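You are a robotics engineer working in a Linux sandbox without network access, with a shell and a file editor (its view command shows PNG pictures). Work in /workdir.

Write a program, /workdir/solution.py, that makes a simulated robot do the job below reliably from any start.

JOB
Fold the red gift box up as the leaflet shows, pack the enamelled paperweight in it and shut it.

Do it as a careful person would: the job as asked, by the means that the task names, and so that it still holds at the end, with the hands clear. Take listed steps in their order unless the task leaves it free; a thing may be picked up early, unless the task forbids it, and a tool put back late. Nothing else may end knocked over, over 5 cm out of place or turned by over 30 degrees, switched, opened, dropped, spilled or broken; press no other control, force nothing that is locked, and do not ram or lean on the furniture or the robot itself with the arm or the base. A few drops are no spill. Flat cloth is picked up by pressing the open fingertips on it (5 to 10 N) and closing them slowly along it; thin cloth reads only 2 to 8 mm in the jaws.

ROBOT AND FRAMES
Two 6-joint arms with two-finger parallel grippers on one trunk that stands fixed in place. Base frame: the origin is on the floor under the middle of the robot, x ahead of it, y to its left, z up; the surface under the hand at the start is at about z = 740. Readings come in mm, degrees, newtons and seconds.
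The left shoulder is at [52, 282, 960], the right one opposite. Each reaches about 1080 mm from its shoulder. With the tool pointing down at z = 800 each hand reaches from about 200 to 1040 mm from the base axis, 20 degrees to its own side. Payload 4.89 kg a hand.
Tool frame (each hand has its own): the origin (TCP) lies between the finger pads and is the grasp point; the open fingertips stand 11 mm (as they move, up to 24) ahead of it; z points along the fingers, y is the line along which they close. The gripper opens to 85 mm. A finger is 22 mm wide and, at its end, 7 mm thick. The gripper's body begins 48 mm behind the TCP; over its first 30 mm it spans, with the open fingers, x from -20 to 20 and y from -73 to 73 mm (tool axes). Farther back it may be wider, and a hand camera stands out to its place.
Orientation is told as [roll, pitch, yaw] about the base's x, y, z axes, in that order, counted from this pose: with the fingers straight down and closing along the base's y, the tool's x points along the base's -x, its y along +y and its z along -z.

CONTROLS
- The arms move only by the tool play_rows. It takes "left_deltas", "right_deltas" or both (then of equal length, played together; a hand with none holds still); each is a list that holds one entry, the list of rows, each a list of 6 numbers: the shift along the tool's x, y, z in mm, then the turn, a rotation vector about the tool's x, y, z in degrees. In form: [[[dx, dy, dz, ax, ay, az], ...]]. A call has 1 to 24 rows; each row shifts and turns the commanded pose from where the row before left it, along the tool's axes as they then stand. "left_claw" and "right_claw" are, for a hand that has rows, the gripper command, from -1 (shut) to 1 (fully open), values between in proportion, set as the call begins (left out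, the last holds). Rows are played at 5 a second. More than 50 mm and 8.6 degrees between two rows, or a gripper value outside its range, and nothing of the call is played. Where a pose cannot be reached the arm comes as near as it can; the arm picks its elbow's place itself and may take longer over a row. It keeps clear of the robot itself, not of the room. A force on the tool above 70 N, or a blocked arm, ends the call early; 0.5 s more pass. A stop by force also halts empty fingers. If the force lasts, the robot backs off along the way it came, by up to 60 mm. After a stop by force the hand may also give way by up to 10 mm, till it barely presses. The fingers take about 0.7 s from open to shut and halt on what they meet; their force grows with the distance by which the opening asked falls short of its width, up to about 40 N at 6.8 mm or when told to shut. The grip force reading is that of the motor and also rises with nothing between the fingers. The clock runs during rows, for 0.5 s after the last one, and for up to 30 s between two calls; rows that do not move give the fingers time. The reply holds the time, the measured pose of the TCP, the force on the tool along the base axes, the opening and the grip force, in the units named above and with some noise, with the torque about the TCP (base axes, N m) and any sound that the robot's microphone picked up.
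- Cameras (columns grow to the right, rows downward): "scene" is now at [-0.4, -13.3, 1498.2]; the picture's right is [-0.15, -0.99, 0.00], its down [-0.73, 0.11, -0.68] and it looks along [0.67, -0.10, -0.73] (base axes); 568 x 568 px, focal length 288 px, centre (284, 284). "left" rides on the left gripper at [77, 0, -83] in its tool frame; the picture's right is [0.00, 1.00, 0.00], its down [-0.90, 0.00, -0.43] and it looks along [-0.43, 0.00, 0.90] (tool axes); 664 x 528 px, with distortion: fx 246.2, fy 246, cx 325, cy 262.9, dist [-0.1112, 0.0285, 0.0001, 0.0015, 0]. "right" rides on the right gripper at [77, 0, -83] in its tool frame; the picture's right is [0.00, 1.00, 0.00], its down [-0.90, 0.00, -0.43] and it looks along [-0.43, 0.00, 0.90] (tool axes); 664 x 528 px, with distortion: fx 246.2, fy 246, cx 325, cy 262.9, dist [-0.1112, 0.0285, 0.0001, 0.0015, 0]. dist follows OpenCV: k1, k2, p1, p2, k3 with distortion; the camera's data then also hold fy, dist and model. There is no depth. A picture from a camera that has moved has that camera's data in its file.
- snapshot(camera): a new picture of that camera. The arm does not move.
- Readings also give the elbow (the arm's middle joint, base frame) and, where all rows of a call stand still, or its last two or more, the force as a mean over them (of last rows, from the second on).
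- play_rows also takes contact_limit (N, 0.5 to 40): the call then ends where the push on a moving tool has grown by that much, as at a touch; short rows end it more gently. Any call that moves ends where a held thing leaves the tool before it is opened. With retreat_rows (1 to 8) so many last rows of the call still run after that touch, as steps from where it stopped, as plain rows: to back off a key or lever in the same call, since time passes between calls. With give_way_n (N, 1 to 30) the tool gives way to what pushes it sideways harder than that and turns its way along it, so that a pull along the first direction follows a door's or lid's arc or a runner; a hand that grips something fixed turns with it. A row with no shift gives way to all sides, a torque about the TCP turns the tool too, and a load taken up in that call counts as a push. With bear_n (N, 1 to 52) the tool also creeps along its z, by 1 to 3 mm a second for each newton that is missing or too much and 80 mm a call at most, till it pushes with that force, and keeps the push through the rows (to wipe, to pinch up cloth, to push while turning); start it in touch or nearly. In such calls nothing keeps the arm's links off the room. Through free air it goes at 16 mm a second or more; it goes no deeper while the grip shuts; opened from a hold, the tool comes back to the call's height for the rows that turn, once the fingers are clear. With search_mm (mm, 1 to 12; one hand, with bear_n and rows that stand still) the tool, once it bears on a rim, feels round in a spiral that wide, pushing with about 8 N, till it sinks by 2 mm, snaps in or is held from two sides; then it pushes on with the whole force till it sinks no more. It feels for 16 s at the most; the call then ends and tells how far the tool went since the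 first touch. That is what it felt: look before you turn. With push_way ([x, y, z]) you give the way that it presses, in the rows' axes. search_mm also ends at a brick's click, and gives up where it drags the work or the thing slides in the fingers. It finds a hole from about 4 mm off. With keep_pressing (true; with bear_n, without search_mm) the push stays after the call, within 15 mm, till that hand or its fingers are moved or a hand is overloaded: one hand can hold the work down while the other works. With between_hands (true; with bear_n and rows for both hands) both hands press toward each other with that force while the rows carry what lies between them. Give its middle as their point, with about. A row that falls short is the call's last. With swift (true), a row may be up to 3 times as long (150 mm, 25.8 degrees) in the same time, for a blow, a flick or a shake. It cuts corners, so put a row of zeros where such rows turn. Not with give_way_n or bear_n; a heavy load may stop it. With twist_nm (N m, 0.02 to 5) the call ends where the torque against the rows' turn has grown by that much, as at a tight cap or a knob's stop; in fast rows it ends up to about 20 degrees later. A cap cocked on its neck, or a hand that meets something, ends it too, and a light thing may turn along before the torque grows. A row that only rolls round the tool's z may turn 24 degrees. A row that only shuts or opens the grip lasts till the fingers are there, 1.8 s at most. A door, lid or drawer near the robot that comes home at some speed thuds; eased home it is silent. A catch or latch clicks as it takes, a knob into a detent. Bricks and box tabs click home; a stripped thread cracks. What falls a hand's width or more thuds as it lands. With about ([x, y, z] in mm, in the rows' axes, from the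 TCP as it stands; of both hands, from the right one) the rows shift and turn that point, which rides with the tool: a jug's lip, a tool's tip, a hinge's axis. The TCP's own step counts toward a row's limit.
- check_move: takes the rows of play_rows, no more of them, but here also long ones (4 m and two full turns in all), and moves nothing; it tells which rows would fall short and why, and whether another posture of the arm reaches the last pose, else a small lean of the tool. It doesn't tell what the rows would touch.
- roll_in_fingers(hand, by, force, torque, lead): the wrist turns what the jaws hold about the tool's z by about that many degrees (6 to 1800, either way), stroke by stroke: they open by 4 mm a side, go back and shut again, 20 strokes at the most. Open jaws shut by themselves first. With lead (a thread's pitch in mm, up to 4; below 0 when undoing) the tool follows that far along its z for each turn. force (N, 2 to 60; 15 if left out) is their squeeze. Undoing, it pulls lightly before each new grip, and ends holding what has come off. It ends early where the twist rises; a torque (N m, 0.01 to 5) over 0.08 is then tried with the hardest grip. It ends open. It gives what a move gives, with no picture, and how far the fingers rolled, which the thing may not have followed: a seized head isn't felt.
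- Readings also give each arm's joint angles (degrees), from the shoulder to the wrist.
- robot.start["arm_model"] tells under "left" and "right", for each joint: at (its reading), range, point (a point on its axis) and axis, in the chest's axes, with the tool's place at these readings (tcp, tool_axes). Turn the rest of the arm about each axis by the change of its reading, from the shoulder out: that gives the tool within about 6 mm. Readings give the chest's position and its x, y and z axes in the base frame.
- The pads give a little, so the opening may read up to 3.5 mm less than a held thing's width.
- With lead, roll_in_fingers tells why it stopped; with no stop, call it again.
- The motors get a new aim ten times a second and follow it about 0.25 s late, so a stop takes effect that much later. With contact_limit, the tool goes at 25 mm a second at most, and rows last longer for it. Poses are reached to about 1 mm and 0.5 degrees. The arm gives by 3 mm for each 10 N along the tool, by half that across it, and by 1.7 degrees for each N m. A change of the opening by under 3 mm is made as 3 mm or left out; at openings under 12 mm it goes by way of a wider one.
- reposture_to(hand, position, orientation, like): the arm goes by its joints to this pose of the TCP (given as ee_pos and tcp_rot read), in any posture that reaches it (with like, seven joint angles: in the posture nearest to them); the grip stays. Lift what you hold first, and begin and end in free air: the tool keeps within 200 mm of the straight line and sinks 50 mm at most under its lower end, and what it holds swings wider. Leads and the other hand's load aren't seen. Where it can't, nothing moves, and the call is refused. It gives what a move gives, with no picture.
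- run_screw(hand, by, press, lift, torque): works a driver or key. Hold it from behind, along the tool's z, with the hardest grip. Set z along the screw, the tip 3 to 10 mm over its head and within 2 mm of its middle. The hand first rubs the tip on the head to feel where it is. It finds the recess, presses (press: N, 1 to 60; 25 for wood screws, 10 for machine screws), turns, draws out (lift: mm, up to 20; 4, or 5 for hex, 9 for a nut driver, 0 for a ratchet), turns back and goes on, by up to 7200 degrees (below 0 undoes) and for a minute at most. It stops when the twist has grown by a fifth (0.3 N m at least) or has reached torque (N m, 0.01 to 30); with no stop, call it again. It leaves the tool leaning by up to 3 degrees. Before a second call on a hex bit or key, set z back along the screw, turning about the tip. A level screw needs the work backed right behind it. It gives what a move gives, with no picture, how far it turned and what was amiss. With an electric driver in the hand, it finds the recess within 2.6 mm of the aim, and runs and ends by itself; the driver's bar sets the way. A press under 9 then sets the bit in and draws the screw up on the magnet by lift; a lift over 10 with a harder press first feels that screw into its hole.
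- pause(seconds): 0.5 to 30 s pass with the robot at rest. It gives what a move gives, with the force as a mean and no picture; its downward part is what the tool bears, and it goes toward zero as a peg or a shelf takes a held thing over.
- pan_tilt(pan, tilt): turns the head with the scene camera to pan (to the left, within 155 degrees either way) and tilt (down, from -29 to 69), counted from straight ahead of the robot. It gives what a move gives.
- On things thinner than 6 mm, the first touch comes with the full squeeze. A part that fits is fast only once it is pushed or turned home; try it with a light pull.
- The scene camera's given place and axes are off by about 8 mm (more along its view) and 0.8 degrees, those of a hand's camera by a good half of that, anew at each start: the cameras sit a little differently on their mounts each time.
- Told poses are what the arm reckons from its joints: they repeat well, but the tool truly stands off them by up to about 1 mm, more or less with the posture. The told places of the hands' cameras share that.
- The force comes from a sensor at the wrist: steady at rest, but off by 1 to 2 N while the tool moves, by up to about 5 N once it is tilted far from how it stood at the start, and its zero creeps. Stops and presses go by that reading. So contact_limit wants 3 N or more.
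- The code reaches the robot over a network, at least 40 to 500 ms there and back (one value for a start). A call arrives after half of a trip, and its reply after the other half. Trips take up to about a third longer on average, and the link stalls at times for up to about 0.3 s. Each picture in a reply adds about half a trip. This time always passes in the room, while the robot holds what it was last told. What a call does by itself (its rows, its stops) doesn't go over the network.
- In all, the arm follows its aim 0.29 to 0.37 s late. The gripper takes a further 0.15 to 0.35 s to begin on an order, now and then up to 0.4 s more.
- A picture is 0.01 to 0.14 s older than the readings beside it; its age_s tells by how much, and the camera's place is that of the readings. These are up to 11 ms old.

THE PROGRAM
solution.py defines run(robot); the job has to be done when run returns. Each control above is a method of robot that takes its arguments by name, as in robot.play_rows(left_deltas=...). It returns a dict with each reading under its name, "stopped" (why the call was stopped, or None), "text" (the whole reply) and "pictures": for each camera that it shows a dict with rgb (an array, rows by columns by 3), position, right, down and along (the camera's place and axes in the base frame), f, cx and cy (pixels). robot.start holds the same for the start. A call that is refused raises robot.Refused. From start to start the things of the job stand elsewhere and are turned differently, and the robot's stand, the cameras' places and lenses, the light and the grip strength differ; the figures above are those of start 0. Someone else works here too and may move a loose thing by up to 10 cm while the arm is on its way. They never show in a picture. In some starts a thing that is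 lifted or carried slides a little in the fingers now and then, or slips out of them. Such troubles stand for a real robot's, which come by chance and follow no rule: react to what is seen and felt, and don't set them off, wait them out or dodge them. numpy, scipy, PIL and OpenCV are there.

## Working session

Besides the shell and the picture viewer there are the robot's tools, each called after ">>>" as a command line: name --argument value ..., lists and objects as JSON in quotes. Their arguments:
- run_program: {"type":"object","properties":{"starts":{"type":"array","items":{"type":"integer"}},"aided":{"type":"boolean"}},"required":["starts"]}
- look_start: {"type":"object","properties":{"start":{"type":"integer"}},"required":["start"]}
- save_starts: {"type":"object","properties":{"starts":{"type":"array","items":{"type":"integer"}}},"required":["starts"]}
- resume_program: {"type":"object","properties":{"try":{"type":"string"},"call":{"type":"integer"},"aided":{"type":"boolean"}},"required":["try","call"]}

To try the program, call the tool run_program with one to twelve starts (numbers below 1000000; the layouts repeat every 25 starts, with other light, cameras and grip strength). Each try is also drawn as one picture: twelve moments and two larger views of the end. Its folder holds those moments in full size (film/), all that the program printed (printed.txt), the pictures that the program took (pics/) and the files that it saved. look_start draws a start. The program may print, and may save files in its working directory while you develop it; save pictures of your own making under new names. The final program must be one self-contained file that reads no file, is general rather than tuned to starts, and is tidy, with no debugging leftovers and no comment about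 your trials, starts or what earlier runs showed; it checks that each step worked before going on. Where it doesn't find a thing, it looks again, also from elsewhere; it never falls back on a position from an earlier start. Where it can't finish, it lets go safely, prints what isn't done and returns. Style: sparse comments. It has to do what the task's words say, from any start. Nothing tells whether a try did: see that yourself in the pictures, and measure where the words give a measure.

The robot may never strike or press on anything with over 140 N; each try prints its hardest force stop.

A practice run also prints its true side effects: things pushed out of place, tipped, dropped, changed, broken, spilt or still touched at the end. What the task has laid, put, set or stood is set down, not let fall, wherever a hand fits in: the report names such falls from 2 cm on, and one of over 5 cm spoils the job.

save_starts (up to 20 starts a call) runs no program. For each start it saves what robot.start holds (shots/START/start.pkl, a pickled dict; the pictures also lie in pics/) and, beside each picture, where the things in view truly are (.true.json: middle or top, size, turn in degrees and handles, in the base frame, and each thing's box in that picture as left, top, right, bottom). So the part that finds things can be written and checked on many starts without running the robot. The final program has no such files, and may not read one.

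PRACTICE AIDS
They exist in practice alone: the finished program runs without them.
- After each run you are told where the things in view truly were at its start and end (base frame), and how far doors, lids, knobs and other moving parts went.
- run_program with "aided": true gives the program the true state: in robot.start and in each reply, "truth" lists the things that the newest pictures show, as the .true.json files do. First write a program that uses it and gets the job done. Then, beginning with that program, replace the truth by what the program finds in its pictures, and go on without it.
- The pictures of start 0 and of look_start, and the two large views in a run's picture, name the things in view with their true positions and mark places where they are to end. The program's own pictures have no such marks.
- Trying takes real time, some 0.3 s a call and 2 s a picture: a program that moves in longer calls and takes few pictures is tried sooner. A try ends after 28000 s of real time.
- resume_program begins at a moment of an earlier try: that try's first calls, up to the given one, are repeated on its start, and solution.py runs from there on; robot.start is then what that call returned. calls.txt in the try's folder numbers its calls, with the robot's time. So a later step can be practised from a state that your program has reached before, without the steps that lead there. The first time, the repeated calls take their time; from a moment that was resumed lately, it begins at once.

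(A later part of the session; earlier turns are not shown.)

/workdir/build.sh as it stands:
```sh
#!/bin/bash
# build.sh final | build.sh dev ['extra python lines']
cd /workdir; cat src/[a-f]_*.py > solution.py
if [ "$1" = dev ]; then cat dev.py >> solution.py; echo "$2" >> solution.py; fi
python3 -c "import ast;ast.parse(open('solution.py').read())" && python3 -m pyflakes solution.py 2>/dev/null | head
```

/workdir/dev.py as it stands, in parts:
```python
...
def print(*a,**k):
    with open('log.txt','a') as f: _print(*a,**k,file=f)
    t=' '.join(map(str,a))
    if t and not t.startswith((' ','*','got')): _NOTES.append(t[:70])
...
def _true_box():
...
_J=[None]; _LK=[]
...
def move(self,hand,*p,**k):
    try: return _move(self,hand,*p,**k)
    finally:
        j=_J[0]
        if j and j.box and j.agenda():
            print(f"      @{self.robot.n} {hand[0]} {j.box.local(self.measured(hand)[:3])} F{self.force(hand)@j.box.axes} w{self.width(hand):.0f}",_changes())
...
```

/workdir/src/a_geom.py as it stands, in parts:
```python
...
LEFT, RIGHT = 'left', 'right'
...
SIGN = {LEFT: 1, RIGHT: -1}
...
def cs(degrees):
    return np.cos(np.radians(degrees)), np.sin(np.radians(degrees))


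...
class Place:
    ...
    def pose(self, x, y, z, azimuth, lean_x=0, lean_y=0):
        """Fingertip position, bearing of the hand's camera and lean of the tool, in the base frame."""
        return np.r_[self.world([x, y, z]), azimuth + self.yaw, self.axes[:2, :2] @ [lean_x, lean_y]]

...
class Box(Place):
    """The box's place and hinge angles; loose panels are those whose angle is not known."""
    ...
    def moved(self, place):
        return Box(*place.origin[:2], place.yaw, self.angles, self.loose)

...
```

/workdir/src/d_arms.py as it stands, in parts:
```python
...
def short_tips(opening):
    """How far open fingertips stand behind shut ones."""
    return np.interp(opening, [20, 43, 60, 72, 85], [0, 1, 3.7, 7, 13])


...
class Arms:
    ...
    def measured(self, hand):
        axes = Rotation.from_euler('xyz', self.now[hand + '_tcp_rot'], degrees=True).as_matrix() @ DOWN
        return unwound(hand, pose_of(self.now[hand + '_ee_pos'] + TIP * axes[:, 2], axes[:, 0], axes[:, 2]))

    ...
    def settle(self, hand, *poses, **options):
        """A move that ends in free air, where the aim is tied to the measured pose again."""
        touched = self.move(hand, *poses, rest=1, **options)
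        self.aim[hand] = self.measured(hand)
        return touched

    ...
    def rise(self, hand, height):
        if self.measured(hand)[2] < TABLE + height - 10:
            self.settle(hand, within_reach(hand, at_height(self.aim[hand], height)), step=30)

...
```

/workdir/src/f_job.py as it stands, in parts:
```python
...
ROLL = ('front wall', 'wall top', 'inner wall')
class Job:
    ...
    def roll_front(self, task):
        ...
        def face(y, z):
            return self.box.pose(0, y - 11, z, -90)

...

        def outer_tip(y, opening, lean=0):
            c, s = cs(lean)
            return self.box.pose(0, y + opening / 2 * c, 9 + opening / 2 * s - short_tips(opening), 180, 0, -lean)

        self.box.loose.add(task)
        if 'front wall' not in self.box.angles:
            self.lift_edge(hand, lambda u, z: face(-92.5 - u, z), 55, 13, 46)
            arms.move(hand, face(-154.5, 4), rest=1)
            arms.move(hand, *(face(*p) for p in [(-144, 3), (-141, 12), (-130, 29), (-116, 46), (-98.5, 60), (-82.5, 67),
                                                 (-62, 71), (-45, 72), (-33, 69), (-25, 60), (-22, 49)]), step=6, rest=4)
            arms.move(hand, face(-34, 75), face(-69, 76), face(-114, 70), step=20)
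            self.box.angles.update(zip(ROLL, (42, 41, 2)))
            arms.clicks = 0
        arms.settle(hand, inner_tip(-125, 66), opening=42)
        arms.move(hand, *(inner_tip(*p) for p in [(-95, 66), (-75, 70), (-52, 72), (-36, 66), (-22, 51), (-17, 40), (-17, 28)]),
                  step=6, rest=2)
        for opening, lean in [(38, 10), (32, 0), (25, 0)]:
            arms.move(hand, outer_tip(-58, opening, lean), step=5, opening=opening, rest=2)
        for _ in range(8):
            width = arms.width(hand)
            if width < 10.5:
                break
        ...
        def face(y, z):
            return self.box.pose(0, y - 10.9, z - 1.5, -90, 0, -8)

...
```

```bash
cd /workdir && cat src/a_geom.py; cat src/b_vision.py
```

```text
"""Fold the red gift box, pack the paperweight in it and shut the lid."""
import re
from collections import namedtuple
from contextlib import suppress

import cv2
import numpy as np
from scipy.optimize import least_squares
from scipy.spatial.transform import Rotation

LEFT, RIGHT = 'left', 'right'
OTHER = {LEFT: RIGHT, RIGHT: LEFT}
SIGN = {LEFT: 1, RIGHT: -1}
TIP = 24.0      # shut fingertips ahead of the TCP
CARD = 2.7      # thickness of the card
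HOVER = 130.0   # fingertip height for looking and travelling
TABLE = 740.0
BEAM = 185.0    # the robot's own frame reaches this far ahead
ASIDE = 370.0   # the hands park this far from the robot's middle
WALL = -420.0   # a wrist farther right than this may bring its forearm against the wall


class Trouble(Exception):
    """A step did not go as it should."""


class OutOfReach(Trouble):
    """An arm fell short of a pose."""


def cs(degrees):
    return np.cos(np.radians(degrees)), np.sin(np.radians(degrees))


def wrap(degrees, low=-180.0):
    return (degrees - low) % 360.0 + low


def turn(vector):
    """Rotation matrix of a rotation vector in degrees."""
    return Rotation.from_rotvec(np.asarray(vector, float), degrees=True).as_matrix()


def grid_of(xs, ys):
    return np.stack(np.meshgrid(xs, ys), -1).reshape(-1, 2)


class Place:
    """A frame lying on the table."""

    def __init__(self, x, y, yaw, z):
        self.origin = np.array([x, y, z], float)
        self.yaw = yaw
        self.axes = turn([0, 0, yaw])

    def world(self, points):
        return np.asarray(points, float) @ self.axes.T + self.origin

    def local(self, points):
        return (np.asarray(points, float) - self.origin) @ self.axes

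    def child(self, x, y, yaw):
        return Place(*self.world([x, y, 0])[:2], self.yaw + yaw, self.origin[2])

    def pose(self, x, y, z, azimuth, lean_x=0, lean_y=0):
        """Fingertip position, bearing of the hand's camera and lean of the tool, in the base frame."""
        return np.r_[self.world([x, y, z]), azimuth + self.yaw, self.axes[:2, :2] @ [lean_x, lean_y]]

    def gap(self, other):
        """Roughly how far a point at the rim moves from this place to the other."""
        return np.linalg.norm(self.origin - other.origin) + 2 * abs(wrap(self.yaw - other.yaw))


def mirrored(half):
    return half + [(-x, y) for x, y in reversed(half)]


def blank_panels():
    """Parent, hinge (x, y, outward bearing) and outline of each panel; +y points to the lid."""
    panels = {
        'base': (None, None, mirrored([(91.5, -56.5), (91.5, 56.5)])),
        'front wall': ('base', (0, -56.5, -90), mirrored([(93, -101), (93, -55.2)])),
        'wall top': ('front wall', (0, -99.6, -90), mirrored([(88.5, -107.7), (88.5, -98.2)])),
        'inner wall': ('wall top', (0, -106.4, -90), mirrored(
            [(33, -147.5), (35, -151), (66, -151), (68, -147.5), (86, -147.5), (88.3, -106.4)])),
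        'back wall': ('base', (0, 56.5, 90), mirrored([(91.7, 55.2), (91.7, 101)])),
        'lid': ('back wall', (0, 99.6, 90), mirrored([(87.5, 98.2), (87.5, 203)])),
        'flap': ('lid', (0, 203, 90), mirrored([(82, 203), (70.5, 238.5)])),
    }
    for s, end in ((1, '+'), (-1, '-')):
        def outline(*points):
            return [(s * x, y) for x, y in points][::s]
        out = 90 - 90 * s
        panels['side' + end] = ('base', (s * 91.5, 0, out), outline(
            (91.5, -53.8), (134.7, -53.8), (134.7, 53.8), (91.5, 53.8)))
        panels['front ear' + end] = ('side' + end, (s * 114, -53.3, -90), outline(
            (94.7, -109.5), (123, -109.5), (133, -91), (133, -53.3), (94.7, -53.3)))
        panels['back ear' + end] = ('side' + end, (s * 114, 53.3, 90), outline(
            (94.7, 53.3), (133, 53.3), (133, 84), (124, 103), (94.7, 103)))
        panels['wing' + end] = ('lid', (s * 87, 164, out), outline(
            (87, 106), (99, 112), (109, 121), (117, 132), (122.5, 145), (122.5, 183), (87, 196.5)))
    return panels


PANELS = blank_panels()
ENDS = {'+': 1, '-': -1}
CUT_EDGES = {'flap': [(-66, 238.5), (66, 238.5)]}
for end, s in ENDS.items():
    CUT_EDGES.update({'side' + end: [(s * 134.7, -48), (s * 134.7, 48)],
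                      'front ear' + end: [(s * 133, -68), (s * 133, -91), (s * 124, -108)],
                      'back ear' + end: [(s * 133, 66), (s * 133, 84), (s * 125, 101)],
                      'wing' + end: [(s * 90, 195.4), (s * 121, 183.6)]})


def along_outline(outline, spacing):
    """Points on an outline and their outward normals."""
    points, normals = [], []
    corners = np.array(outline, float)
    for a, b in zip(corners, np.roll(corners, -1, 0)):
        length = np.linalg.norm(b - a)
        count = int(np.ceil(length / spacing))
        points += [a + (b - a) * (k + 0.5) / count for k in range(count)]
        normals += [np.array([b[1] - a[1], a[0] - b[0]]) / length] * count
    return np.array(points), np.array(normals)


def fold_frames(angles):
    """For each panel, the turn and shift that take its flat drawing to the box frame."""
    frames = {'base': (np.eye(3), np.array([0, 0, CARD / 2]))}
    for name, (parent, hinge, _) in PANELS.items():
        if parent:
            c, s = cs(hinge[2])
            bend = turn(np.array([s, -c, 0]) * angles.get(name, 0.0))
            point = np.array([hinge[0], hinge[1], 0.0])
            axes, shift = frames[parent]
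            frames[name] = (axes @ bend, shift + axes @ (point - bend @ point))
    return frames


def on_panel(frame, flat):
    return np.asarray(flat, float) @ frame[0][:, :2].T + frame[1]


class Box(Place):
    """The box's place and hinge angles; loose panels are those whose angle is not known."""

    def __init__(self, x, y, yaw, angles=(), loose=()):
        super().__init__(x, y, wrap(yaw), TABLE)
        self.angles, self.loose = dict(angles), set(loose)

    def known(self, name):
        return name is None or (name not in self.loose and self.known(PANELS[name][0]))

    def moved(self, place):
        return Box(*place.origin[:2], place.yaw, self.angles, self.loose)

    def bent(self, angles):
        return Box(*self.origin[:2], self.yaw, {**self.angles, **angles}, self.loose)


class Weight(Place):
    """The paperweight's place and how it lies."""

    FACES = {'upright': (34, 22), 'upside down': (44, 22), 'on edge': (22, 42)}  # width and height of what shows

    def __init__(self, x, y, yaw, z, lie):
        super().__init__(x, y, yaw, z)
        self.lie = lie


RIMS = {name: along_outline(panel[2], 6.0) for name, panel in PANELS.items()}


# ---------------------------------------------------------------- seeing

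RED = 0.27      # redness that parts the card from the table
SWAYING = ('back wall', 'lid')
MOUNT_ERROR = {'scene': (10.0, 1.0), LEFT: (5.0, 0.6), RIGHT: (5.0, 0.6)}


def sample(image, pixels, outside=np.nan):
    flat = np.float32(pixels).reshape(-1, 2)
    pad = -len(flat) % 512
    grid = np.r_[flat, np.zeros((pad, 2), np.float32)].reshape(-1, 512, 2)
    values = cv2.remap(image, grid, None, cv2.INTER_LINEAR, borderValue=(outside,) * 4)
    return values.reshape(-1, *image.shape[2:])[:len(flat)].reshape(pixels.shape[:-1] + image.shape[2:])


class View:
    """A picture with its camera; mount corrects the told place and axes."""

    def __init__(self, name, picture, mount):
        self.name, self.mount = name, mount
        self.rgb = cv2.GaussianBlur(np.float32(picture['rgb']), (0, 0), 0.6)
        self.position = np.array(picture['position'], float)
        self.axes = np.array([picture[k] for k in ('right', 'down', 'along')], float)
        self.focal = np.array([picture['f'], picture.get('fy', picture['f'])])
        self.centre = np.array([picture['cx'], picture['cy']])
        self.dist = picture.get('dist', np.zeros(5))
        red, green, blue = np.moveaxis(self.rgb, -1, 0)
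        self.redness = (red - green) / (red + green + 20)
        shaded_wood = (green > 25) & (green - blue > 0.1 * (green + blue + 20))
        self.clear = np.float32((self.redness < RED) & ((green > 55) | shaded_wood))
        # 1 on card, -1 on what is plainly not card, 0 on dark things such as the grippers
        self.evidence = np.float32(self.redness > RED) - self.clear

    def project(self, points):
        d = ((points - self.position) @ self.axes.T - self.mount[:3]) @ turn(self.mount[3:])
        depth = np.maximum(d[..., 2], 10.0)
        x, y = np.clip(d[..., 0] / depth, -3, 3), np.clip(d[..., 1] / depth, -3, 3)
        k1, k2, p1, p2, k3 = self.dist
        r = x * x + y * y
        gain = 1 + r * (k1 + r * (k2 + r * k3))
        return np.stack([x * gain + 2 * p1 * x * y + p2 * (r + 2 * x * x),
                         y * gain + 2 * p2 * x * y + p1 * (r + 2 * y * y)], -1) * self.focal + self.centre

    def from_above(self, xs, ys, height=0.0):
        """The picture as it lies in a level plane; rows follow xs and columns ys."""
        grid = np.stack(np.meshgrid(xs, ys, [TABLE + height], indexing='ij'), -1)[:, :, 0]
        return sample(self.rgb, self.project(grid), 0)


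def silhouette(view, box):
    """Box-frame points on the card's rim as the view sees it, their picture normals, and how they follow the cover."""
    frames = fold_frames(box.angles)
    swayed = [fold_frames({**box.angles, hinge: box.angles.get(hinge, 0) + 1}) for hinge in SWAYING]
    eye = box.local(view.position)
    cover = np.zeros(view.redness.shape, np.uint8)
    parts = []
    for name, (rim, out) in RIMS.items():
        axes, middles = frames[name][0], on_panel(frames[name], rim)
        ray = eye - middles.mean(0)
        facing, scale = ray @ axes[:, 2] / np.linalg.norm(ray), view.focal[0] / np.linalg.norm(ray)
        spots = middles + axes[:, 2] * np.sign(facing) * CARD / 2
        pixels = view.project(box.world(spots))
        cv2.fillPoly(cover, [np.int32(np.round(pixels))], 1)
        if name in CUT_EDGES and abs(facing) < 0.12:
            cv2.polylines(cover, [np.int32(np.round(pixels))], True, 1, int(3 * CARD * scale) + 1)
        way = view.project(box.world(spots + out[:, ::-1] * [-1, 1] @ axes[:, :2].T)) - pixels
        size = np.linalg.norm(way, axis=1, keepdims=True) + 1e-9
        across = way[:, ::-1] * [1, -1] / size
        beyond = view.project(box.world(spots + out @ axes[:, :2].T)) - pixels
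        parts.append((spots, across * np.sign((across * beyond).sum(1, keepdims=True)),
                      np.stack([on_panel(other[name], rim) - middles for other in swayed], -1),
                      (size[:, 0] > 0.3 * scale) & box.known(name)))
    points, normals, sway, plain = map(np.concatenate, zip(*parts))
    probes = view.project(box.world(points))[:, None] + normals[:, None] * np.array([[2.0], [4.5]])
    keep = plain & (sample(np.float32(cover), probes).max(1) < 0.5)
    return points[keep], normals[keep], sway[keep]


def find_edges(view, pixels, normals, span):
    """Offset of the nearest step from card to background along each normal; nan where there is none."""
    steps = np.arange(-span - 3, span + 4.1, 0.5)
    probes = pixels[:, None] + normals[:, None] * steps[:, None]
    level = sample(view.redness, probes) - RED
    clear = sample(view.clear, probes, 0)
    inner, outer = level[:, 4:-9], level[:, 5:-8]
    step = (inner > 0) & (outer <= 0) & (level[:, :-13] > 0) & (clear[:, 13:] > 0.5)
    offsets = steps[4:-9] + 0.5 * inner / np.where(step, inner - outer, 1)
    nearest = np.where(step, np.abs(offsets), np.inf).argmin(1)
    rows = np.arange(len(pixels))
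    return np.where(step[rows, nearest], offsets[rows, nearest], np.nan)


def agreement(view, box):
    """How many rim points lie on an edge of the picture, and their share of those in plain view."""
    points, normals, _ = silhouette(view, box)
    pixels = view.project(box.world(points))
    hits = np.abs(find_edges(view, pixels, normals, 2.5)) < 2.5
    misses = (sample(view.clear, pixels - 3 * normals, 0) > 0.5) | (sample(view.redness, pixels + 4 * normals) > RED)
    return hits.sum(), hits.sum() / max((hits | misses).sum(), 1)


def best_fit(view, boxes):
    return max(boxes, key=lambda box: np.prod(agreement(view, box)))


def fit_box(views, box, calibrate=False, spans=(12, 6, 3, 2)):
    """Align the box and its raised cover with the views; with calibrate, the cameras' mounts are fitted too."""
    mounts = {view.name: view.mount for view in views} if calibrate else {}
    start = np.r_[box.origin[:2], box.yaw, [box.angles.get(hinge, 0) for hinge in SWAYING], np.zeros(6 * len(mounts))]
    spread = np.concatenate([[30, 30, 10], [4 if hinge in box.angles else 1e-3 for hinge in SWAYING]]
                            + [np.repeat(MOUNT_ERROR[name], 3) for name in mounts])
    values = np.concatenate([start[:5], *mounts.values()])

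    def placed(v):
        for k, mount in enumerate(mounts.values()):
            mount[:] = v[5 + 6 * k:11 + 6 * k]
        return Box(*v[:3], {**box.angles, **{h: a for h, a in zip(SWAYING, v[3:5]) if h in box.angles}}, box.loose)

    for span in spans:
        now, matches = placed(values), []
        for view in views:
            points, normals, sway = silhouette(view, now)
            pixels = view.project(now.world(points))
            offsets = find_edges(view, pixels, normals, span)
            ok = np.isfinite(offsets)
            scale = 1 / np.hypot(1, np.minimum(points[ok, 2] / 45, 1)) / (span / 4)
            matches.append((view, (points - sway @ values[3:5])[ok], sway[ok], normals[ok],
                            (pixels * normals).sum(1)[ok] + offsets[ok], scale))

        def errors(v):
            trial = placed(v)
            gaps = np.concatenate([((view.project(trial.world(points + sway @ v[3:5])) * normals).sum(1) - aim) * scale
                                   for view, points, sway, normals, aim, scale in matches])
            return np.r_[gaps / (1 + gaps ** 2 / 2) ** 0.3, (v - start) / spread]

        values = least_squares(errors, values, x_scale=spread, max_nfev=12).x
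    return placed(values)


def search_box(view, near, shift, twist):
    """The best-fitting box within a shift and a twist of near."""
    frames = fold_frames(near.angles)
    spots = np.vstack([on_panel(frames[name], 0.85 * rim[::3] + 0.15 * rim.mean(0))
                       for name, (rim, _) in RIMS.items() if near.known(name)])
    evidence = cv2.GaussianBlur(view.evidence, (0, 0), 1.5)
    reach = np.arange(-shift, shift + 1, 8.0)
    shifts = np.pad(grid_of(reach, reach), ((0, 0), (0, 1)))
    found = []
    for turned in (near.child(0, 0, yaw) for yaw in np.arange(-twist, twist + 1, 5.0)):
        scores = sample(evidence, view.project(turned.world(spots) + shifts[:, None]), 0).mean(1)
        found.append((scores.max(), Box(*(near.origin + shifts[scores.argmax()])[:2], turned.yaw, near.angles, near.loose)))
    boxes = [box for _, box in sorted(found, key=lambda item: -item[0])]
    rivals = [box for box in boxes if abs(wrap(box.yaw - boxes[0].yaw)) > 30]
    return best_fit(view, [fit_box([view], box) for box in boxes[:1] + rivals[:1]])


def card_mask(view, box, names):
    """Where in the picture these panels would show."""
    frames, mask = fold_frames(box.angles), np.zeros(view.redness.shape, np.uint8)
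    for name in names:
        cv2.fillPoly(mask, [np.int32(np.round(view.project(box.world(on_panel(frames[name], RIMS[name][0])))))], 1)
    return mask > 0


def match_cover(view, box):
    """The box with back wall and lid at whatever angles fit its silhouette best."""
    def overlap(trial):
        return view.evidence[card_mask(view, trial, PANELS)].sum()

    trials = [box.bent(dict(zip(SWAYING, pair))) for pair in grid_of(np.arange(0, 91, 10), np.arange(0, 91, 10))]
    return best_fit(view, [fit_box([view], trial) for trial in sorted(trials, key=overlap)[-3:]])


def find_blank(view):
    """The flat blank anywhere on the table, or None."""
    xs, ys = np.arange(150, 1200, 4.0), np.arange(-650, 650, 4.0)
    top = view.from_above(xs, ys, CARD)
    red = np.uint8((top[..., 0] - top[..., 1]) / (top[..., 0] + top[..., 1] + 20) > RED)
    red = cv2.morphologyEx(red, cv2.MORPH_OPEN, np.ones((5, 5), np.uint8))
    _, _, stats, middles = cv2.connectedComponentsWithStats(red)
    for blob in 1 + np.argsort(-stats[1:, cv2.CC_STAT_AREA])[:2]:
        box = search_box(view, Box(xs[0] + 4 * middles[blob, 1], ys[0] + 4 * middles[blob, 0], 0), 88, 180)
        hits, share = agreement(view, box)
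        if hits > 90 and share > 0.7:
            return box
    return None
```

```bash
cd /workdir && cat res.sh; ls runs/075_start37/ | head -80; grep -n "" runs/075_start37/calls.txt | sed -n '386,412p' | cut -c1-150
```

```text
#!/bin/bash
# res.sh RUN STATEPATTERN 'extra' : builds the dev program and prints the call to resume from
cd /workdir; d=$(ls -d runs/$1*); f=$(ls $d/state_$2*.pkl | head -1); t=$(echo $f | sed 's/.*_\([0-9]*\).pkl/\1/')
./build.sh dev "RESUME='/workdir/$f'; $3"
echo $d $f; awk -v t=$t '{if ($2>t-3 && $2<t+3) print}' $d/calls.txt
calls.txt
film
film.png
log.txt
look_035.pkl
look_043.pkl
look_071.pkl
look_079.pkl
look_086.pkl
look_094.pkl
look_102.pkl
look_122.pkl
look_130.pkl
look_138.pkl
look_157.pkl
look_165.pkl
look_173.pkl
look_176.pkl
look_192.pkl
look_200.pkl
look_208.pkl
look_216.pkl
look_224.pkl
look_243.pkl
look_251.pkl
look_259.pkl
look_267.pkl
look_270.pkl
look_289.pkl
look_297.pkl
look_305.pkl
look_313.pkl
look_320.pkl
look_330.pkl
look_333.pkl
look_341.pkl
look_382.pkl
look_390.pkl
look_433.pkl
look_441.pkl
look_485.pkl
look_493.pkl
look_536.pkl
look_544.pkl
pics
printed.txt
solution.py
state_back_ear+_435.pkl
state_back_ear+_498.pkl
state_back_ear-_558.pkl
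state_back_ear-_597.pkl
state_find_0.pkl
state_front_ear+_258.pkl
state_front_ear+_319.pkl
state_front_ear-_366.pkl
state_front_ear-_390.pkl
state_front_wall_1018.pkl
state_front_wall_1124.pkl
state_front_wall_658.pkl
state_front_wall_802.pkl
state_front_wall_910.pkl
state_side+_177.pkl
state_side-_130.pkl
state_side-_58.pkl
386:386 816.5 s play_rows
387:387 818.5 s play_rows
388:388 819.0 s check_move
389:389 822.8 s play_rows
390:390 823.2 s snapshot
391:391 825.1 s check_move
392:392 829.5 s play_rows
393:393 829.9 s check_move
394:394 836.6 s play_rows
395:395 838.6 s play_rows
396:396 840.6 s play_rows
397:397 843.5 s play_rows
398:398 845.3 s play_rows
399:399 847.4 s play_rows
400:400 849.6 s play_rows
401:401 851.8 s play_rows
402:402 853.9 s play_rows
403:403 856.1 s play_rows
404:404 858.2 s play_rows
405:405 860.4 s play_rows
406:406 862.5 s play_rows
407:407 864.5 s play_rows
408:408 866.1 s play_rows
409:409 867.9 s play_rows
410:410 870.1 s play_rows
411:411 873.5 s play_rows
412:412 875.1 s play_rows
```

```bash
cd /workdir && cat > tmp/p_fw.py <<'EOF'
def _probe(robot):
    job=Job(robot); _J[0]=job; arms=job.arms; hand=RIGHT; self=job
    job.box=Box(514.2,262.3,-0.6,job.box.angles,job.box.loose)
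    robot.snapshot(camera='right')
    t=_true_box(); job.box=job.box.moved(t)
    def inner_tip(y, z):
        c, s = cs(25)
        return self.box.pose(0, y - 21 * c, z - 21 * s - 1, 180, 0, -25)
    def outer_tip(y, opening, lean=0):
        c, s = cs(lean)
        return self.box.pose(0, y + opening / 2 * c, 9 + opening / 2 * s - short_tips(opening), 180, 0, -lean)
    arms.aim={h:arms.measured(h) for h in SIGN}
    arms.settle(hand, inner_tip(-125, 66), opening=42)
    robot.snapshot(camera='right')
    for p in [(-95, 66), (-75, 70), (-52, 72), (-36, 66), (-22, 51), (-17, 40), (-17, 28)]:
        arms.move(hand,inner_tip(*p),step=6,rest=1)
    robot.snapshot(camera='right')
    for opening, lean in [(38, 10), (32, 0), (25, 0)]:
        arms.move(hand, outer_tip(-58, opening, lean), step=5, opening=opening, rest=2)
    robot.snapshot(camera='right'); robot.snapshot(camera='left')
    for _ in range(2):
        width = arms.width(hand)
        arms.move(hand, outer_tip(-58.5, max(width - 6, 8)), step=3, opening=max(width - 12, 0), rest=4)
    robot.snapshot(camera='right'); robot.snapshot(camera='left'); robot.snapshot(camera='scene')
_run=_probe
EOF
./build.sh dev "RESUME='/workdir/runs/075_start37/state_front_wall_802.pkl'; exec(open('/workdir/tmp/p_fw.py').read())"
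```

```text
(no output)
```

>>> resume_program --try "075_start37" --call 390 --aided true

```text
start 37: the program ran to its end; ended at 859 s after 22 calls; force stops 0; side effects: gift is still touched; gift inner is still touched; gift roll is still touched; picture: runs/076_start37/film.png
truly, at the start (base frame, mm): red gift box middle [392.0, 5.0, 741.0], turned 17.0 degrees; enamelled paperweight middle [424.0, -205.0, 751.0], turned -6.0 degrees; red gift box inside top [392.0, 6.0, 743.0], turned 17.0 degrees; box leaflet middle [702.0, 27.0, 873.0], turned -109.0 degrees; red gift box right back ear middle [477.0, 113.0, 741.0], turned to 0.0 degrees (shut 90.0, open 0.0); red gift box right side middle [500.0, 39.0, 741.0], turned to 0.0 degrees (shut 90.0, open 0.0); red gift box right lid wing middle [444.0, 182.0, 741.0], turned to 0.0 degrees (shut 90.0, open 0.0); red gift box right front ear middle [524.0, -38.0, 741.0], turned to -0.0 degrees (shut 90.0, open 0.0); red gift box back wall middle [369.0, 80.0, 741.0], turned to -0.0 degrees (shut 90.0, open 0.0); red gift box lid middle [347.0, 149.0, 741.0], turned to -0.0 degrees (shut 90.0, open 0.0); red gift box front wall middle [416.0, -70.0, 741.0], turned to -0.0 degrees (shut 90.0, open 0.0); red gift box lid flap middle [327.0, 215.0, 741.0], turned to 0.0 degrees (shut 90.0, open 0.0); red gift box wall top middle [423.0, -94.0, 741.0], turned to -0.0 degrees (shut 90.0, open 0.0); red gift box inner wall middle [430.0, -117.0, 741.0], turned to -0.0 degrees (shut 90.0, open 0.0); red gift box left back ear middle [261.0, 45.0, 741.0], turned to 0.0 degrees (shut 90.0, open 0.0); red gift box left lid wing middle [249.0, 121.0, 741.0], turned to 0.0 degrees (shut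 90.0, open 0.0)
truly, at the end (base frame, mm): red gift box middle [515.0, 262.0, 741.0], turned 0.0 degrees; red gift box inside top [515.0, 264.0, 743.0], turned 0.0 degrees; red gift box inner wall middle [514.0, 221.0, 765.0], turned to 60.5 degrees (shut 90.0, open 0.0); red gift box wall top middle [514.0, 208.0, 784.0], turned to 94.3 degrees (shut 90.0, open 0.0); red gift box front wall middle [514.0, 205.0, 763.0], turned to 88.9 degrees (shut 90.0, open 0.0); red gift box back wall middle [515.0, 340.0, 741.0], turned to 0.5 degrees (shut 90.0, open 0.0); red gift box left front ear middle [450.0, 209.0, 763.0], turned to 89.5 degrees (shut 90.0, open 0.0); red gift box right back ear middle [582.0, 314.0, 763.0], turned to 92.4 degrees (shut 90.0, open 0.0); red gift box left back ear middle [448.0, 315.0, 763.0], turned to 92.5 degrees (shut 90.0, open 0.0); red gift box right side middle [606.0, 261.0, 763.0], turned to 89.7 degrees (shut 90.0, open 0.0); red gift box left side middle [423.0, 263.0, 763.0], turned to 89.6 degrees (shut 90.0, open 0.0); red gift box lid middle [516.0, 413.0, 742.0], turned to -0.5 degrees (shut 90.0, open 0.0); red gift box right lid wing middle [618.0, 415.0, 742.0], turned to 0.4 degrees (shut 90.0, open 0.0); red gift box left lid wing middle [413.0, 416.0, 742.0], turned to 0.4 degrees (shut 90.0, open 0.0); red gift box lid flap middle [516.0, 482.0, 742.0], turned to 0.1 degrees (shut 90.0, open 0.0); box leaflet middle [702.0, 27.0, 873.0], turned -109.0 degrees
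truly, parts that move: red gift box right back ear turns from 90 (shut) to 0 (open) degrees: 0 at the start, -27.9 to 158.1 on the way, 92.4 at the end; red gift box right side turns from 90 (shut) to 0 (open) degrees: 0 at the start, 0 to 146.6 on the way, 89.7 at the end; red gift box right lid wing turns from 90 (shut) to 0 (open) degrees: 0 at the start, 0 to 0.5 on the way, 0.4 at the end; red gift box right front ear turns from 90 (shut) to 0 (open) degrees: -0 at the start, -28 to 158.7 on the way, 90.2 at the end; red gift box back wall turns from 90 (shut) to 0 (open) degrees: -0 at the start, -0.5 to 1 on the way, 0.5 at the end; red gift box lid turns from 90 (shut) to 0 (open) degrees: -0 at the start, -0.5 to 0.2 on the way, -0.5 at the end; red gift box front wall turns from 90 (shut) to 0 (open) degrees: -0 at the start, -0.2 to 90.7 on the way, 88.9 at the end; red gift box lid flap turns from 90 (shut) to 0 (open) degrees: 0 at the start, 0 to 0.1 on the way, 0.1 at the end

fw=89 wt=94 iw=60 s+=90 fe+=90 be+=92 s-=90 fe-=90 be-=92
```

```bash
cd /workdir && cat runs/076_start37/log.txt | cut -c1-140; ls runs/076_start37/pics | tail -20; python3 -c "
from PIL import Image
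import glob
fs=sorted(glob.glob('runs/076_start37/pics/*.png'))[-8:]
print(fs)
W=Image.new('RGB',(664*3,528*2))
for k,f in enumerate([f for f in fs if 'scene' not in f][-6:]): W.paste(Image.open(f),(664*(k%3),528*(k//3)))
W.save('tmp/a.png')"
```

```text
      @3 r [   0.3 -143.9   56.6] F[-0.5 -0.9  0.1] w42 fw=52 wt=57 iw=41 s+=88 fe+=92 be+=92 s-=90 fe-=92 be-=92 pw[ 424. -206.  751.]
      @5 r [   0.1 -114.2   55.7] F[-0.2 -1.6  0.3] w42 
      @6 r [  0.2 -93.9  60.5] F[-0.3 -1.6 -0.1] w42 
      @7 r [  0.2 -70.9  62.3] F[-0.6 -1.5  0. ] w42 
      @8 r [  0.2 -54.9  56.1] F[-0.5 -1.1  0.3] w42 
      @9 r [  0.5 -41.3  43.2] F[-0.9 -3.4  4.7] w45 fw=78 wt=76 iw=34 s+=91 fe+=110 fe-=95
      @10 r [  0.5 -36.1  32.8] F[-1.6 -3.1  4.8] w46 fw=90 wt=67 iw=35 s+=88 fe+=94
      @11 r [  0.5 -35.8  21.3] F[-0.7 -2.3  5.9] w48 wt=74 iw=48
      @13 r [  0.9 -39.3  14.3] F[-0.1 -1.4  7.3] w45 wt=82 iw=58
      @14 r [  1.2 -41.5  12.1] F[ 2.7 -0.1  7.2] w37 wt=94 s+=90 fe+=91 fe-=92
      @15 r [  0.7 -43.3  12.2] F[0.8 2.5 7.1] w35 fw=88 iw=61 fe-=90
      @18 r [  0.7 -42.8  12.1] F[ 0.  -0.6  7.5] w35 
      @19 r [  0.8 -42.8  12.1] F[ 0.3 -0.2  7.4] w35 
443_right.json
443_right.png
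444_right.json
444_right.png
447_right.json
447_right.png
455_right.json
455_right.png
459_right.json
459_right.png
460_left.json
460_left.png
464_right.json
464_right.png
465_left.json
465_left.png
466_scene.json
466_scene.png
['runs/076_start37/pics/444_right.png', 'runs/076_start37/pics/447_right.png', 'runs/076_start37/pics/455_right.png', 'runs/076_start37/pics/459_right.png', 'runs/076_start37/pics/460_left.png', 'runs/076_start37/pics/464_right.png', 'runs/076_start37/pics/465_left.png', 'runs/076_start37/pics/466_scene.png']
```

View /workdir/tmp/a.png

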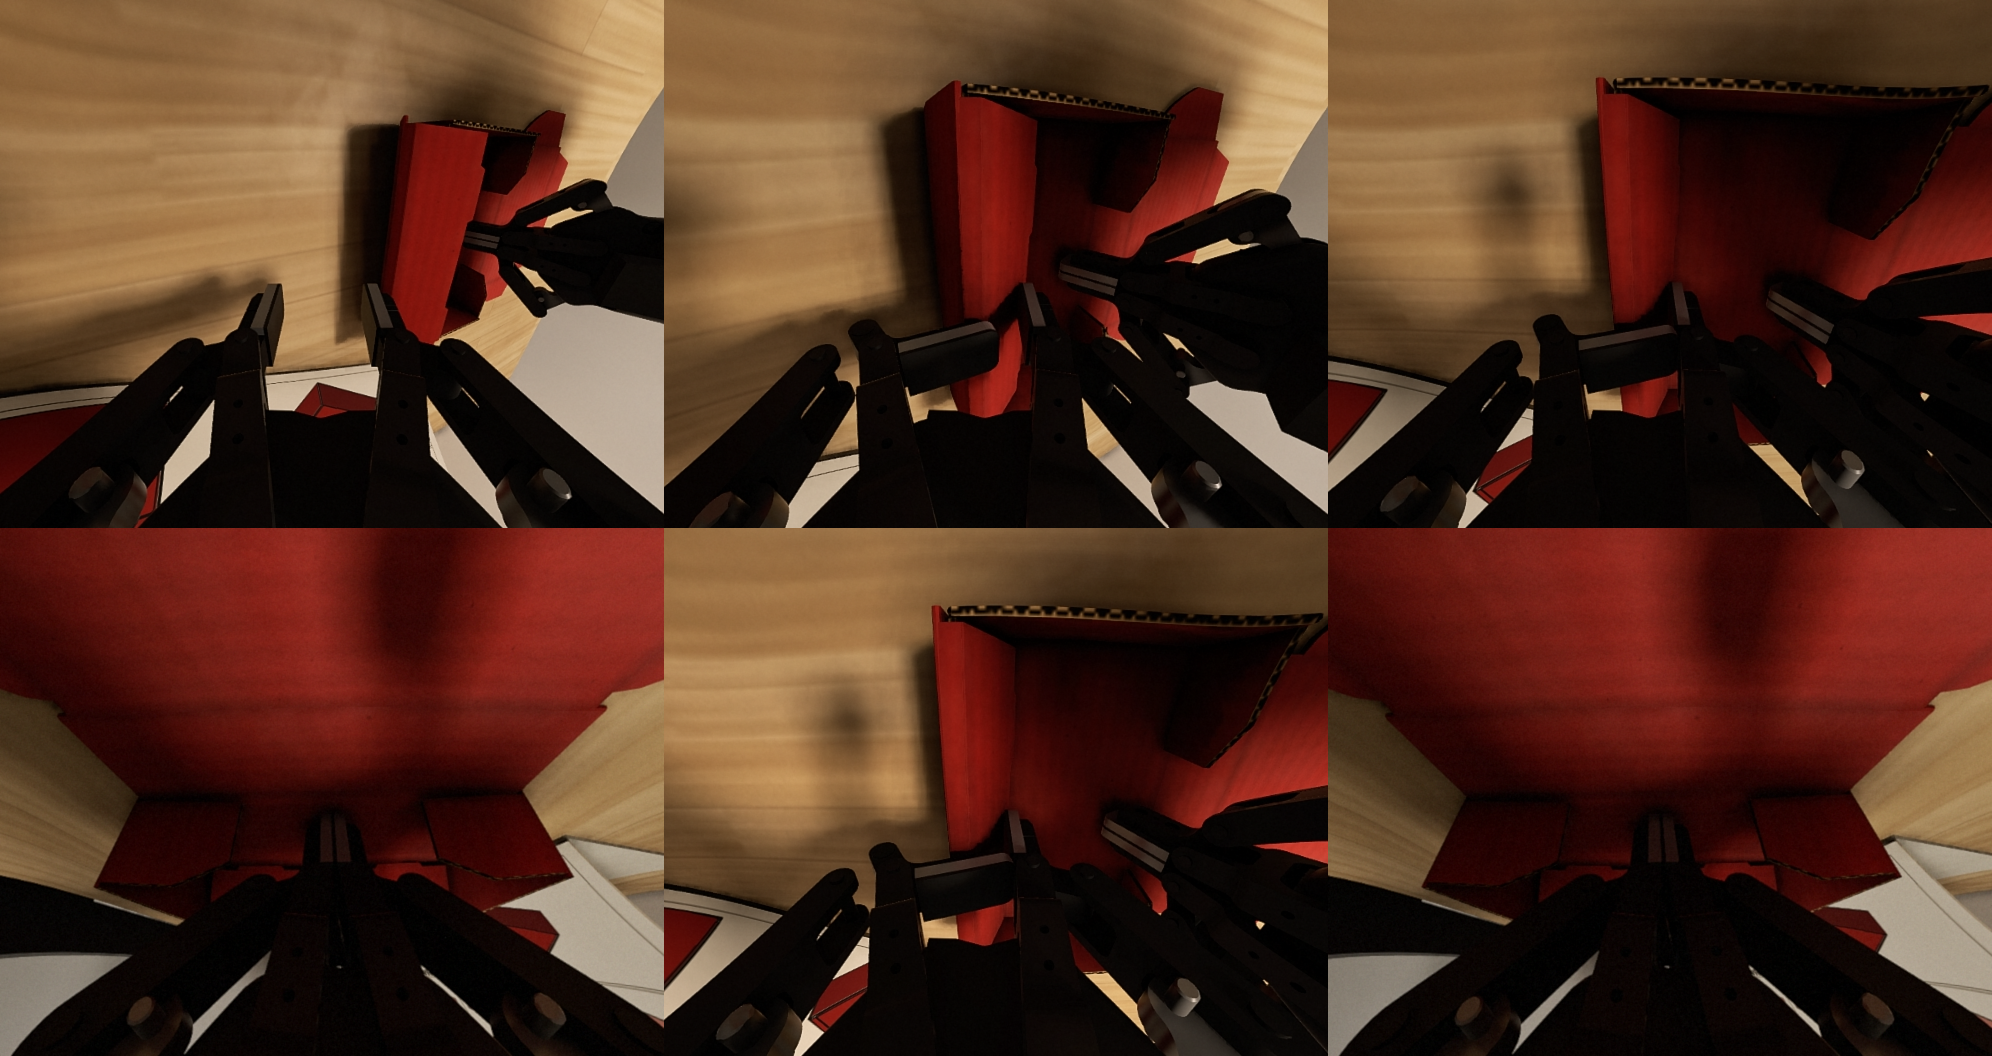

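```bash
cd /workdir && python3 - <<'EOF'
import sys; sys.path.insert(0,'tmp'); from ed import *
sub(F,"""            arms.move(hand, face(-154.5, 4), rest=1)
            arms.move(hand, *(face(*p) for p in [(-144, 3), (-141, 12), (-130, 29), (-116, 46), (-98.5, 60), (-82.5, 67),
                                                 (-62, 71), (-45, 72), (-33, 69), (-25, 60), (-22, 49)]), step=6, rest=4)
            arms.move(hand, face(-34, 75), face(-69, 76), face(-114, 70), step=20)
            self.box.angles.update(zip(ROLL, (42, 41, 2)))
            arms.clicks = 0
""","""            arms.move(hand, face(-154.5, 4), rest=1)
            self.box.angles.update(zip(ROLL, (42, 41, 2)))
            arms.clicks = 0
            arms.move(hand, *(face(*p) for p in [(-144, 3), (-141, 12), (-130, 29), (-116, 46), (-98.5, 60), (-82.5, 67),
                                                 (-62, 71), (-45, 72), (-33, 69), (-25, 60), (-22, 49)]), step=6, rest=4)
            arms.move(hand, face(-34, 75), face(-69, 76), face(-114, 70), step=20)
""")
EOF
cat > tmp/p_fw.py <<'EOF'
PATH=[(-95, 66), (-70, 66), (-60, 60),(-56,52),(-46,50),(-32,49),(-21,44),(-17,28)]
def _probe(robot):
    job=Job(robot); _J[0]=job; arms=job.arms; hand=RIGHT; self=job
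    robot.snapshot(camera='right')
    t=_true_box(); job.box=job.box.moved(t)
    def inner_tip(y, z):
        c, s = cs(25)
        return self.box.pose(0, y - 21 * c, z - 21 * s - 1, 180, 0, -25)
    def outer_tip(y, opening, lean=0):
        c, s = cs(lean)
        return self.box.pose(0, y + opening / 2 * c, 9 + opening / 2 * s - short_tips(opening), 180, 0, -lean)
    arms.aim={h:arms.measured(h) for h in SIGN}
    arms.settle(hand, inner_tip(-125, 66), opening=42)
    for p in PATH:
        arms.move(hand,inner_tip(*p),step=6,rest=1)
    for opening, lean in [(38, 10), (32, 0), (25, 0)]:
        arms.move(hand, outer_tip(-58, opening, lean), step=5, opening=opening, rest=2)
    for _ in range(8):
        width = arms.width(hand)
        if width < 10.5:
            break
        arms.move(hand, outer_tip(-58.5, max(width - 6, 8)), step=3, opening=max(width - 12, 0), rest=4)
    arms.move(hand, outer_tip(-68, 30), opening=30, rest=3)
    arms.rise(hand, 70)
    for x in (0,):
        arms.settle(hand, self.box.pose(x, -52, 62, 180), opening=0)
        arms.move(hand, self.box.pose(x, -52, 48, 180), self.box.pose(x, -52, 39, 180), step=3, rest=3)
        arms.rise(hand, 62)
_run=_probe
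EOF
./build.sh dev "RESUME='/workdir/runs/075_start37/state_front_wall_802.pkl'; exec(open('/workdir/tmp/p_fw.py').read())"
```

```text
(no output)
```

>>> resume_program --try "075_start37" --call 390 --aided true

```text
start 37: the program ran to its end; ended at 870 s after 22 calls; force stops 0; side effects: gift is still touched; picture: runs/077_start37/film.png
truly, at the start (base frame, mm): red gift box middle [392.0, 5.0, 741.0], turned 17.0 degrees; enamelled paperweight middle [424.0, -205.0, 751.0], turned -6.0 degrees; red gift box inside top [392.0, 6.0, 743.0], turned 17.0 degrees; box leaflet middle [702.0, 27.0, 873.0], turned -109.0 degrees; red gift box right back ear middle [477.0, 113.0, 741.0], turned to 0.0 degrees (shut 90.0, open 0.0); red gift box right side middle [500.0, 39.0, 741.0], turned to 0.0 degrees (shut 90.0, open 0.0); red gift box right lid wing middle [444.0, 182.0, 741.0], turned to 0.0 degrees (shut 90.0, open 0.0); red gift box right front ear middle [524.0, -38.0, 741.0], turned to -0.0 degrees (shut 90.0, open 0.0); red gift box back wall middle [369.0, 80.0, 741.0], turned to -0.0 degrees (shut 90.0, open 0.0); red gift box lid middle [347.0, 149.0, 741.0], turned to -0.0 degrees (shut 90.0, open 0.0); red gift box front wall middle [416.0, -70.0, 741.0], turned to -0.0 degrees (shut 90.0, open 0.0); red gift box lid flap middle [327.0, 215.0, 741.0], turned to 0.0 degrees (shut 90.0, open 0.0); red gift box wall top middle [423.0, -94.0, 741.0], turned to -0.0 degrees (shut 90.0, open 0.0); red gift box inner wall middle [430.0, -117.0, 741.0], turned to -0.0 degrees (shut 90.0, open 0.0); red gift box left back ear middle [261.0, 45.0, 741.0], turned to 0.0 degrees (shut 90.0, open 0.0); red gift box left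 lid wing middle [249.0, 121.0, 741.0], turned to 0.0 degrees (shut 90.0, open 0.0)
truly, at the end (base frame, mm): red gift box middle [515.0, 262.0, 741.0], turned 0.0 degrees; red gift box inside top [515.0, 264.0, 743.0], turned 0.0 degrees; red gift box wall top middle [515.0, 209.0, 786.0], turned to 69.9 degrees (shut 90.0, open 0.0); red gift box back wall middle [516.0, 340.0, 741.0], turned to 0.5 degrees (shut 90.0, open 0.0); red gift box inner wall middle [515.0, 213.0, 766.0], turned to 107.8 degrees (shut 90.0, open 0.0); red gift box front wall middle [515.0, 205.0, 763.0], turned to 89.6 degrees (shut 90.0, open 0.0); red gift box left back ear middle [448.0, 315.0, 763.0], turned to 92.5 degrees (shut 90.0, open 0.0); red gift box right back ear middle [583.0, 314.0, 763.0], turned to 92.4 degrees (shut 90.0, open 0.0); red gift box left front ear middle [450.0, 209.0, 763.0], turned to 89.6 degrees (shut 90.0, open 0.0); red gift box right front ear middle [580.0, 208.0, 764.0], turned to 89.6 degrees (shut 90.0, open 0.0); red gift box left side middle [423.0, 263.0, 763.0], turned to 89.8 degrees (shut 90.0, open 0.0); red gift box right side middle [607.0, 261.0, 763.0], turned to 88.5 degrees (shut 90.0, open 0.0); red gift box lid middle [516.0, 413.0, 742.0], turned to -0.5 degrees (shut 90.0, open 0.0); red gift box right lid wing middle [619.0, 415.0, 742.0], turned to 0.4 degrees (shut 90.0, open 0.0); red gift box left lid wing middle [414.0, 417.0, 742.0], turned to 0.4 degrees (shut 90.0, open 0.0); red gift box lid flap middle [517.0, 482.0, 742.0], turned to 0.1 degrees (shut 90.0, open 0.0)
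truly, parts that move: red gift box right back ear turns from 90 (shut) to 0 (open) degrees: 0 at the start, 0 to 92.5 on the way, 92.4 at the end; red gift box right side turns from 90 (shut) to 0 (open) degrees: 0 at the start, 0 to 88.6 on the way, 88.5 at the end; red gift box right lid wing turns from 90 (shut) to 0 (open) degrees: 0 at the start, 0 to 0.4 on the way, 0.4 at the end; red gift box right front ear turns from 90 (shut) to 0 (open) degrees: -0 at the start, -0 to 92.5 on the way, 89.6 at the end; red gift box back wall turns from 90 (shut) to 0 (open) degrees: -0 at the start, -0 to 0.5 on the way, 0.5 at the end; red gift box lid turns from 90 (shut) to 0 (open) degrees: -0 at the start, -0.5 to -0 on the way, -0.5 at the end; red gift box front wall turns from 90 (shut) to 0 (open) degrees: -0 at the start, -0 to 90.7 on the way, 89.6 at the end; red gift box lid flap turns from 90 (shut) to 0 (open) degrees: 0 at the start, 0 to 0.1 on the way, 0.1 at the end

fw=90 wt=70 iw=108 s+=88 fe+=90 be+=92 s-=90 fe-=90 be-=92
```

```bash
cd /workdir && cat runs/077_start37/log.txt | cut -c1-140
```

```text
      @3 r [   0.3 -143.9   56.6] F[-0.5 -0.9  0.1] w42 fw=52 wt=57 iw=41 s+=88 fe+=92 be+=92 s-=90 fe-=92 be-=92 pw[ 424. -206.  751.]
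      @4 r [  -0.2 -114.5   56.6] F[-0.1 -1.2  0.3] w42 
      @5 r [ -0.1 -89.1  56. ] F[-0.4 -1.   0.1] w42 
      @6 r [  0.2 -79.1  50. ] F[-0.4 -1.5  0. ] w42 
      @7 r [  0.3 -75.6  42.4] F[-0.5 -1.2  1.3] w43 wt=62 iw=43
      @8 r [  0.  -65.7  40.7] F[-0.1 -1.5  1. ] w42 fw=61 wt=64
      @9 r [  0.2 -51.8  39.4] F[-0.3 -2.9  0.4] w43 fw=65 iw=45
      @10 r [  0.3 -41.1  34.4] F[-0.3 -4.5  1.8] w43 fw=81 wt=62
      @11 r [  0.8 -40.1  18.3] F[  0.6 -12.2   2.8] w35 fw=91 wt=74 iw=56
   STOP stopped in row 4 (right hand): the held thing left the tool; the commanded pose is now the measured one
      @13 r [  0.2 -39.   11.3] F[1.4 1.2 0.6] w38 fw=86 wt=79 iw=58 fe+=89
      @14 r [ -0.1 -42.2   8.7] F[ 2.2 -0.9  1.8] w32 iw=67 fe-=90
      @15 r [ -0.4 -45.8   8.5] F[-1.1 -0.8  1. ] w25 fw=88 wt=85 iw=73
      @16 r [  0.1 -48.9   9.4] F[2.5 0.3 1.3] w18 wt=80 iw=86
      @17 r [ -0.2 -52.2  10.1] F[ 0.9 -0.2  4. ] w10 fw=90 wt=70 iw=108
      @18 r [ -0.1 -53.1   8.6] F[ 0.4 -0.2  1. ] w30 
      @19 r [ -0.1 -53.   69.9] F[ 0.3 -0.4  0.9] w30 
      @20 r [  0.2 -52.4  61.9] F[ 0.1 -0.4  1. ] w0 
      @21 r [  0.3 -51.4  47.5] F[-2.  -2.8 17.7] w0 
      @22 r [ -0.4 -52.3  62.4] F[ 0.  -0.2  0.5] w0 
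```

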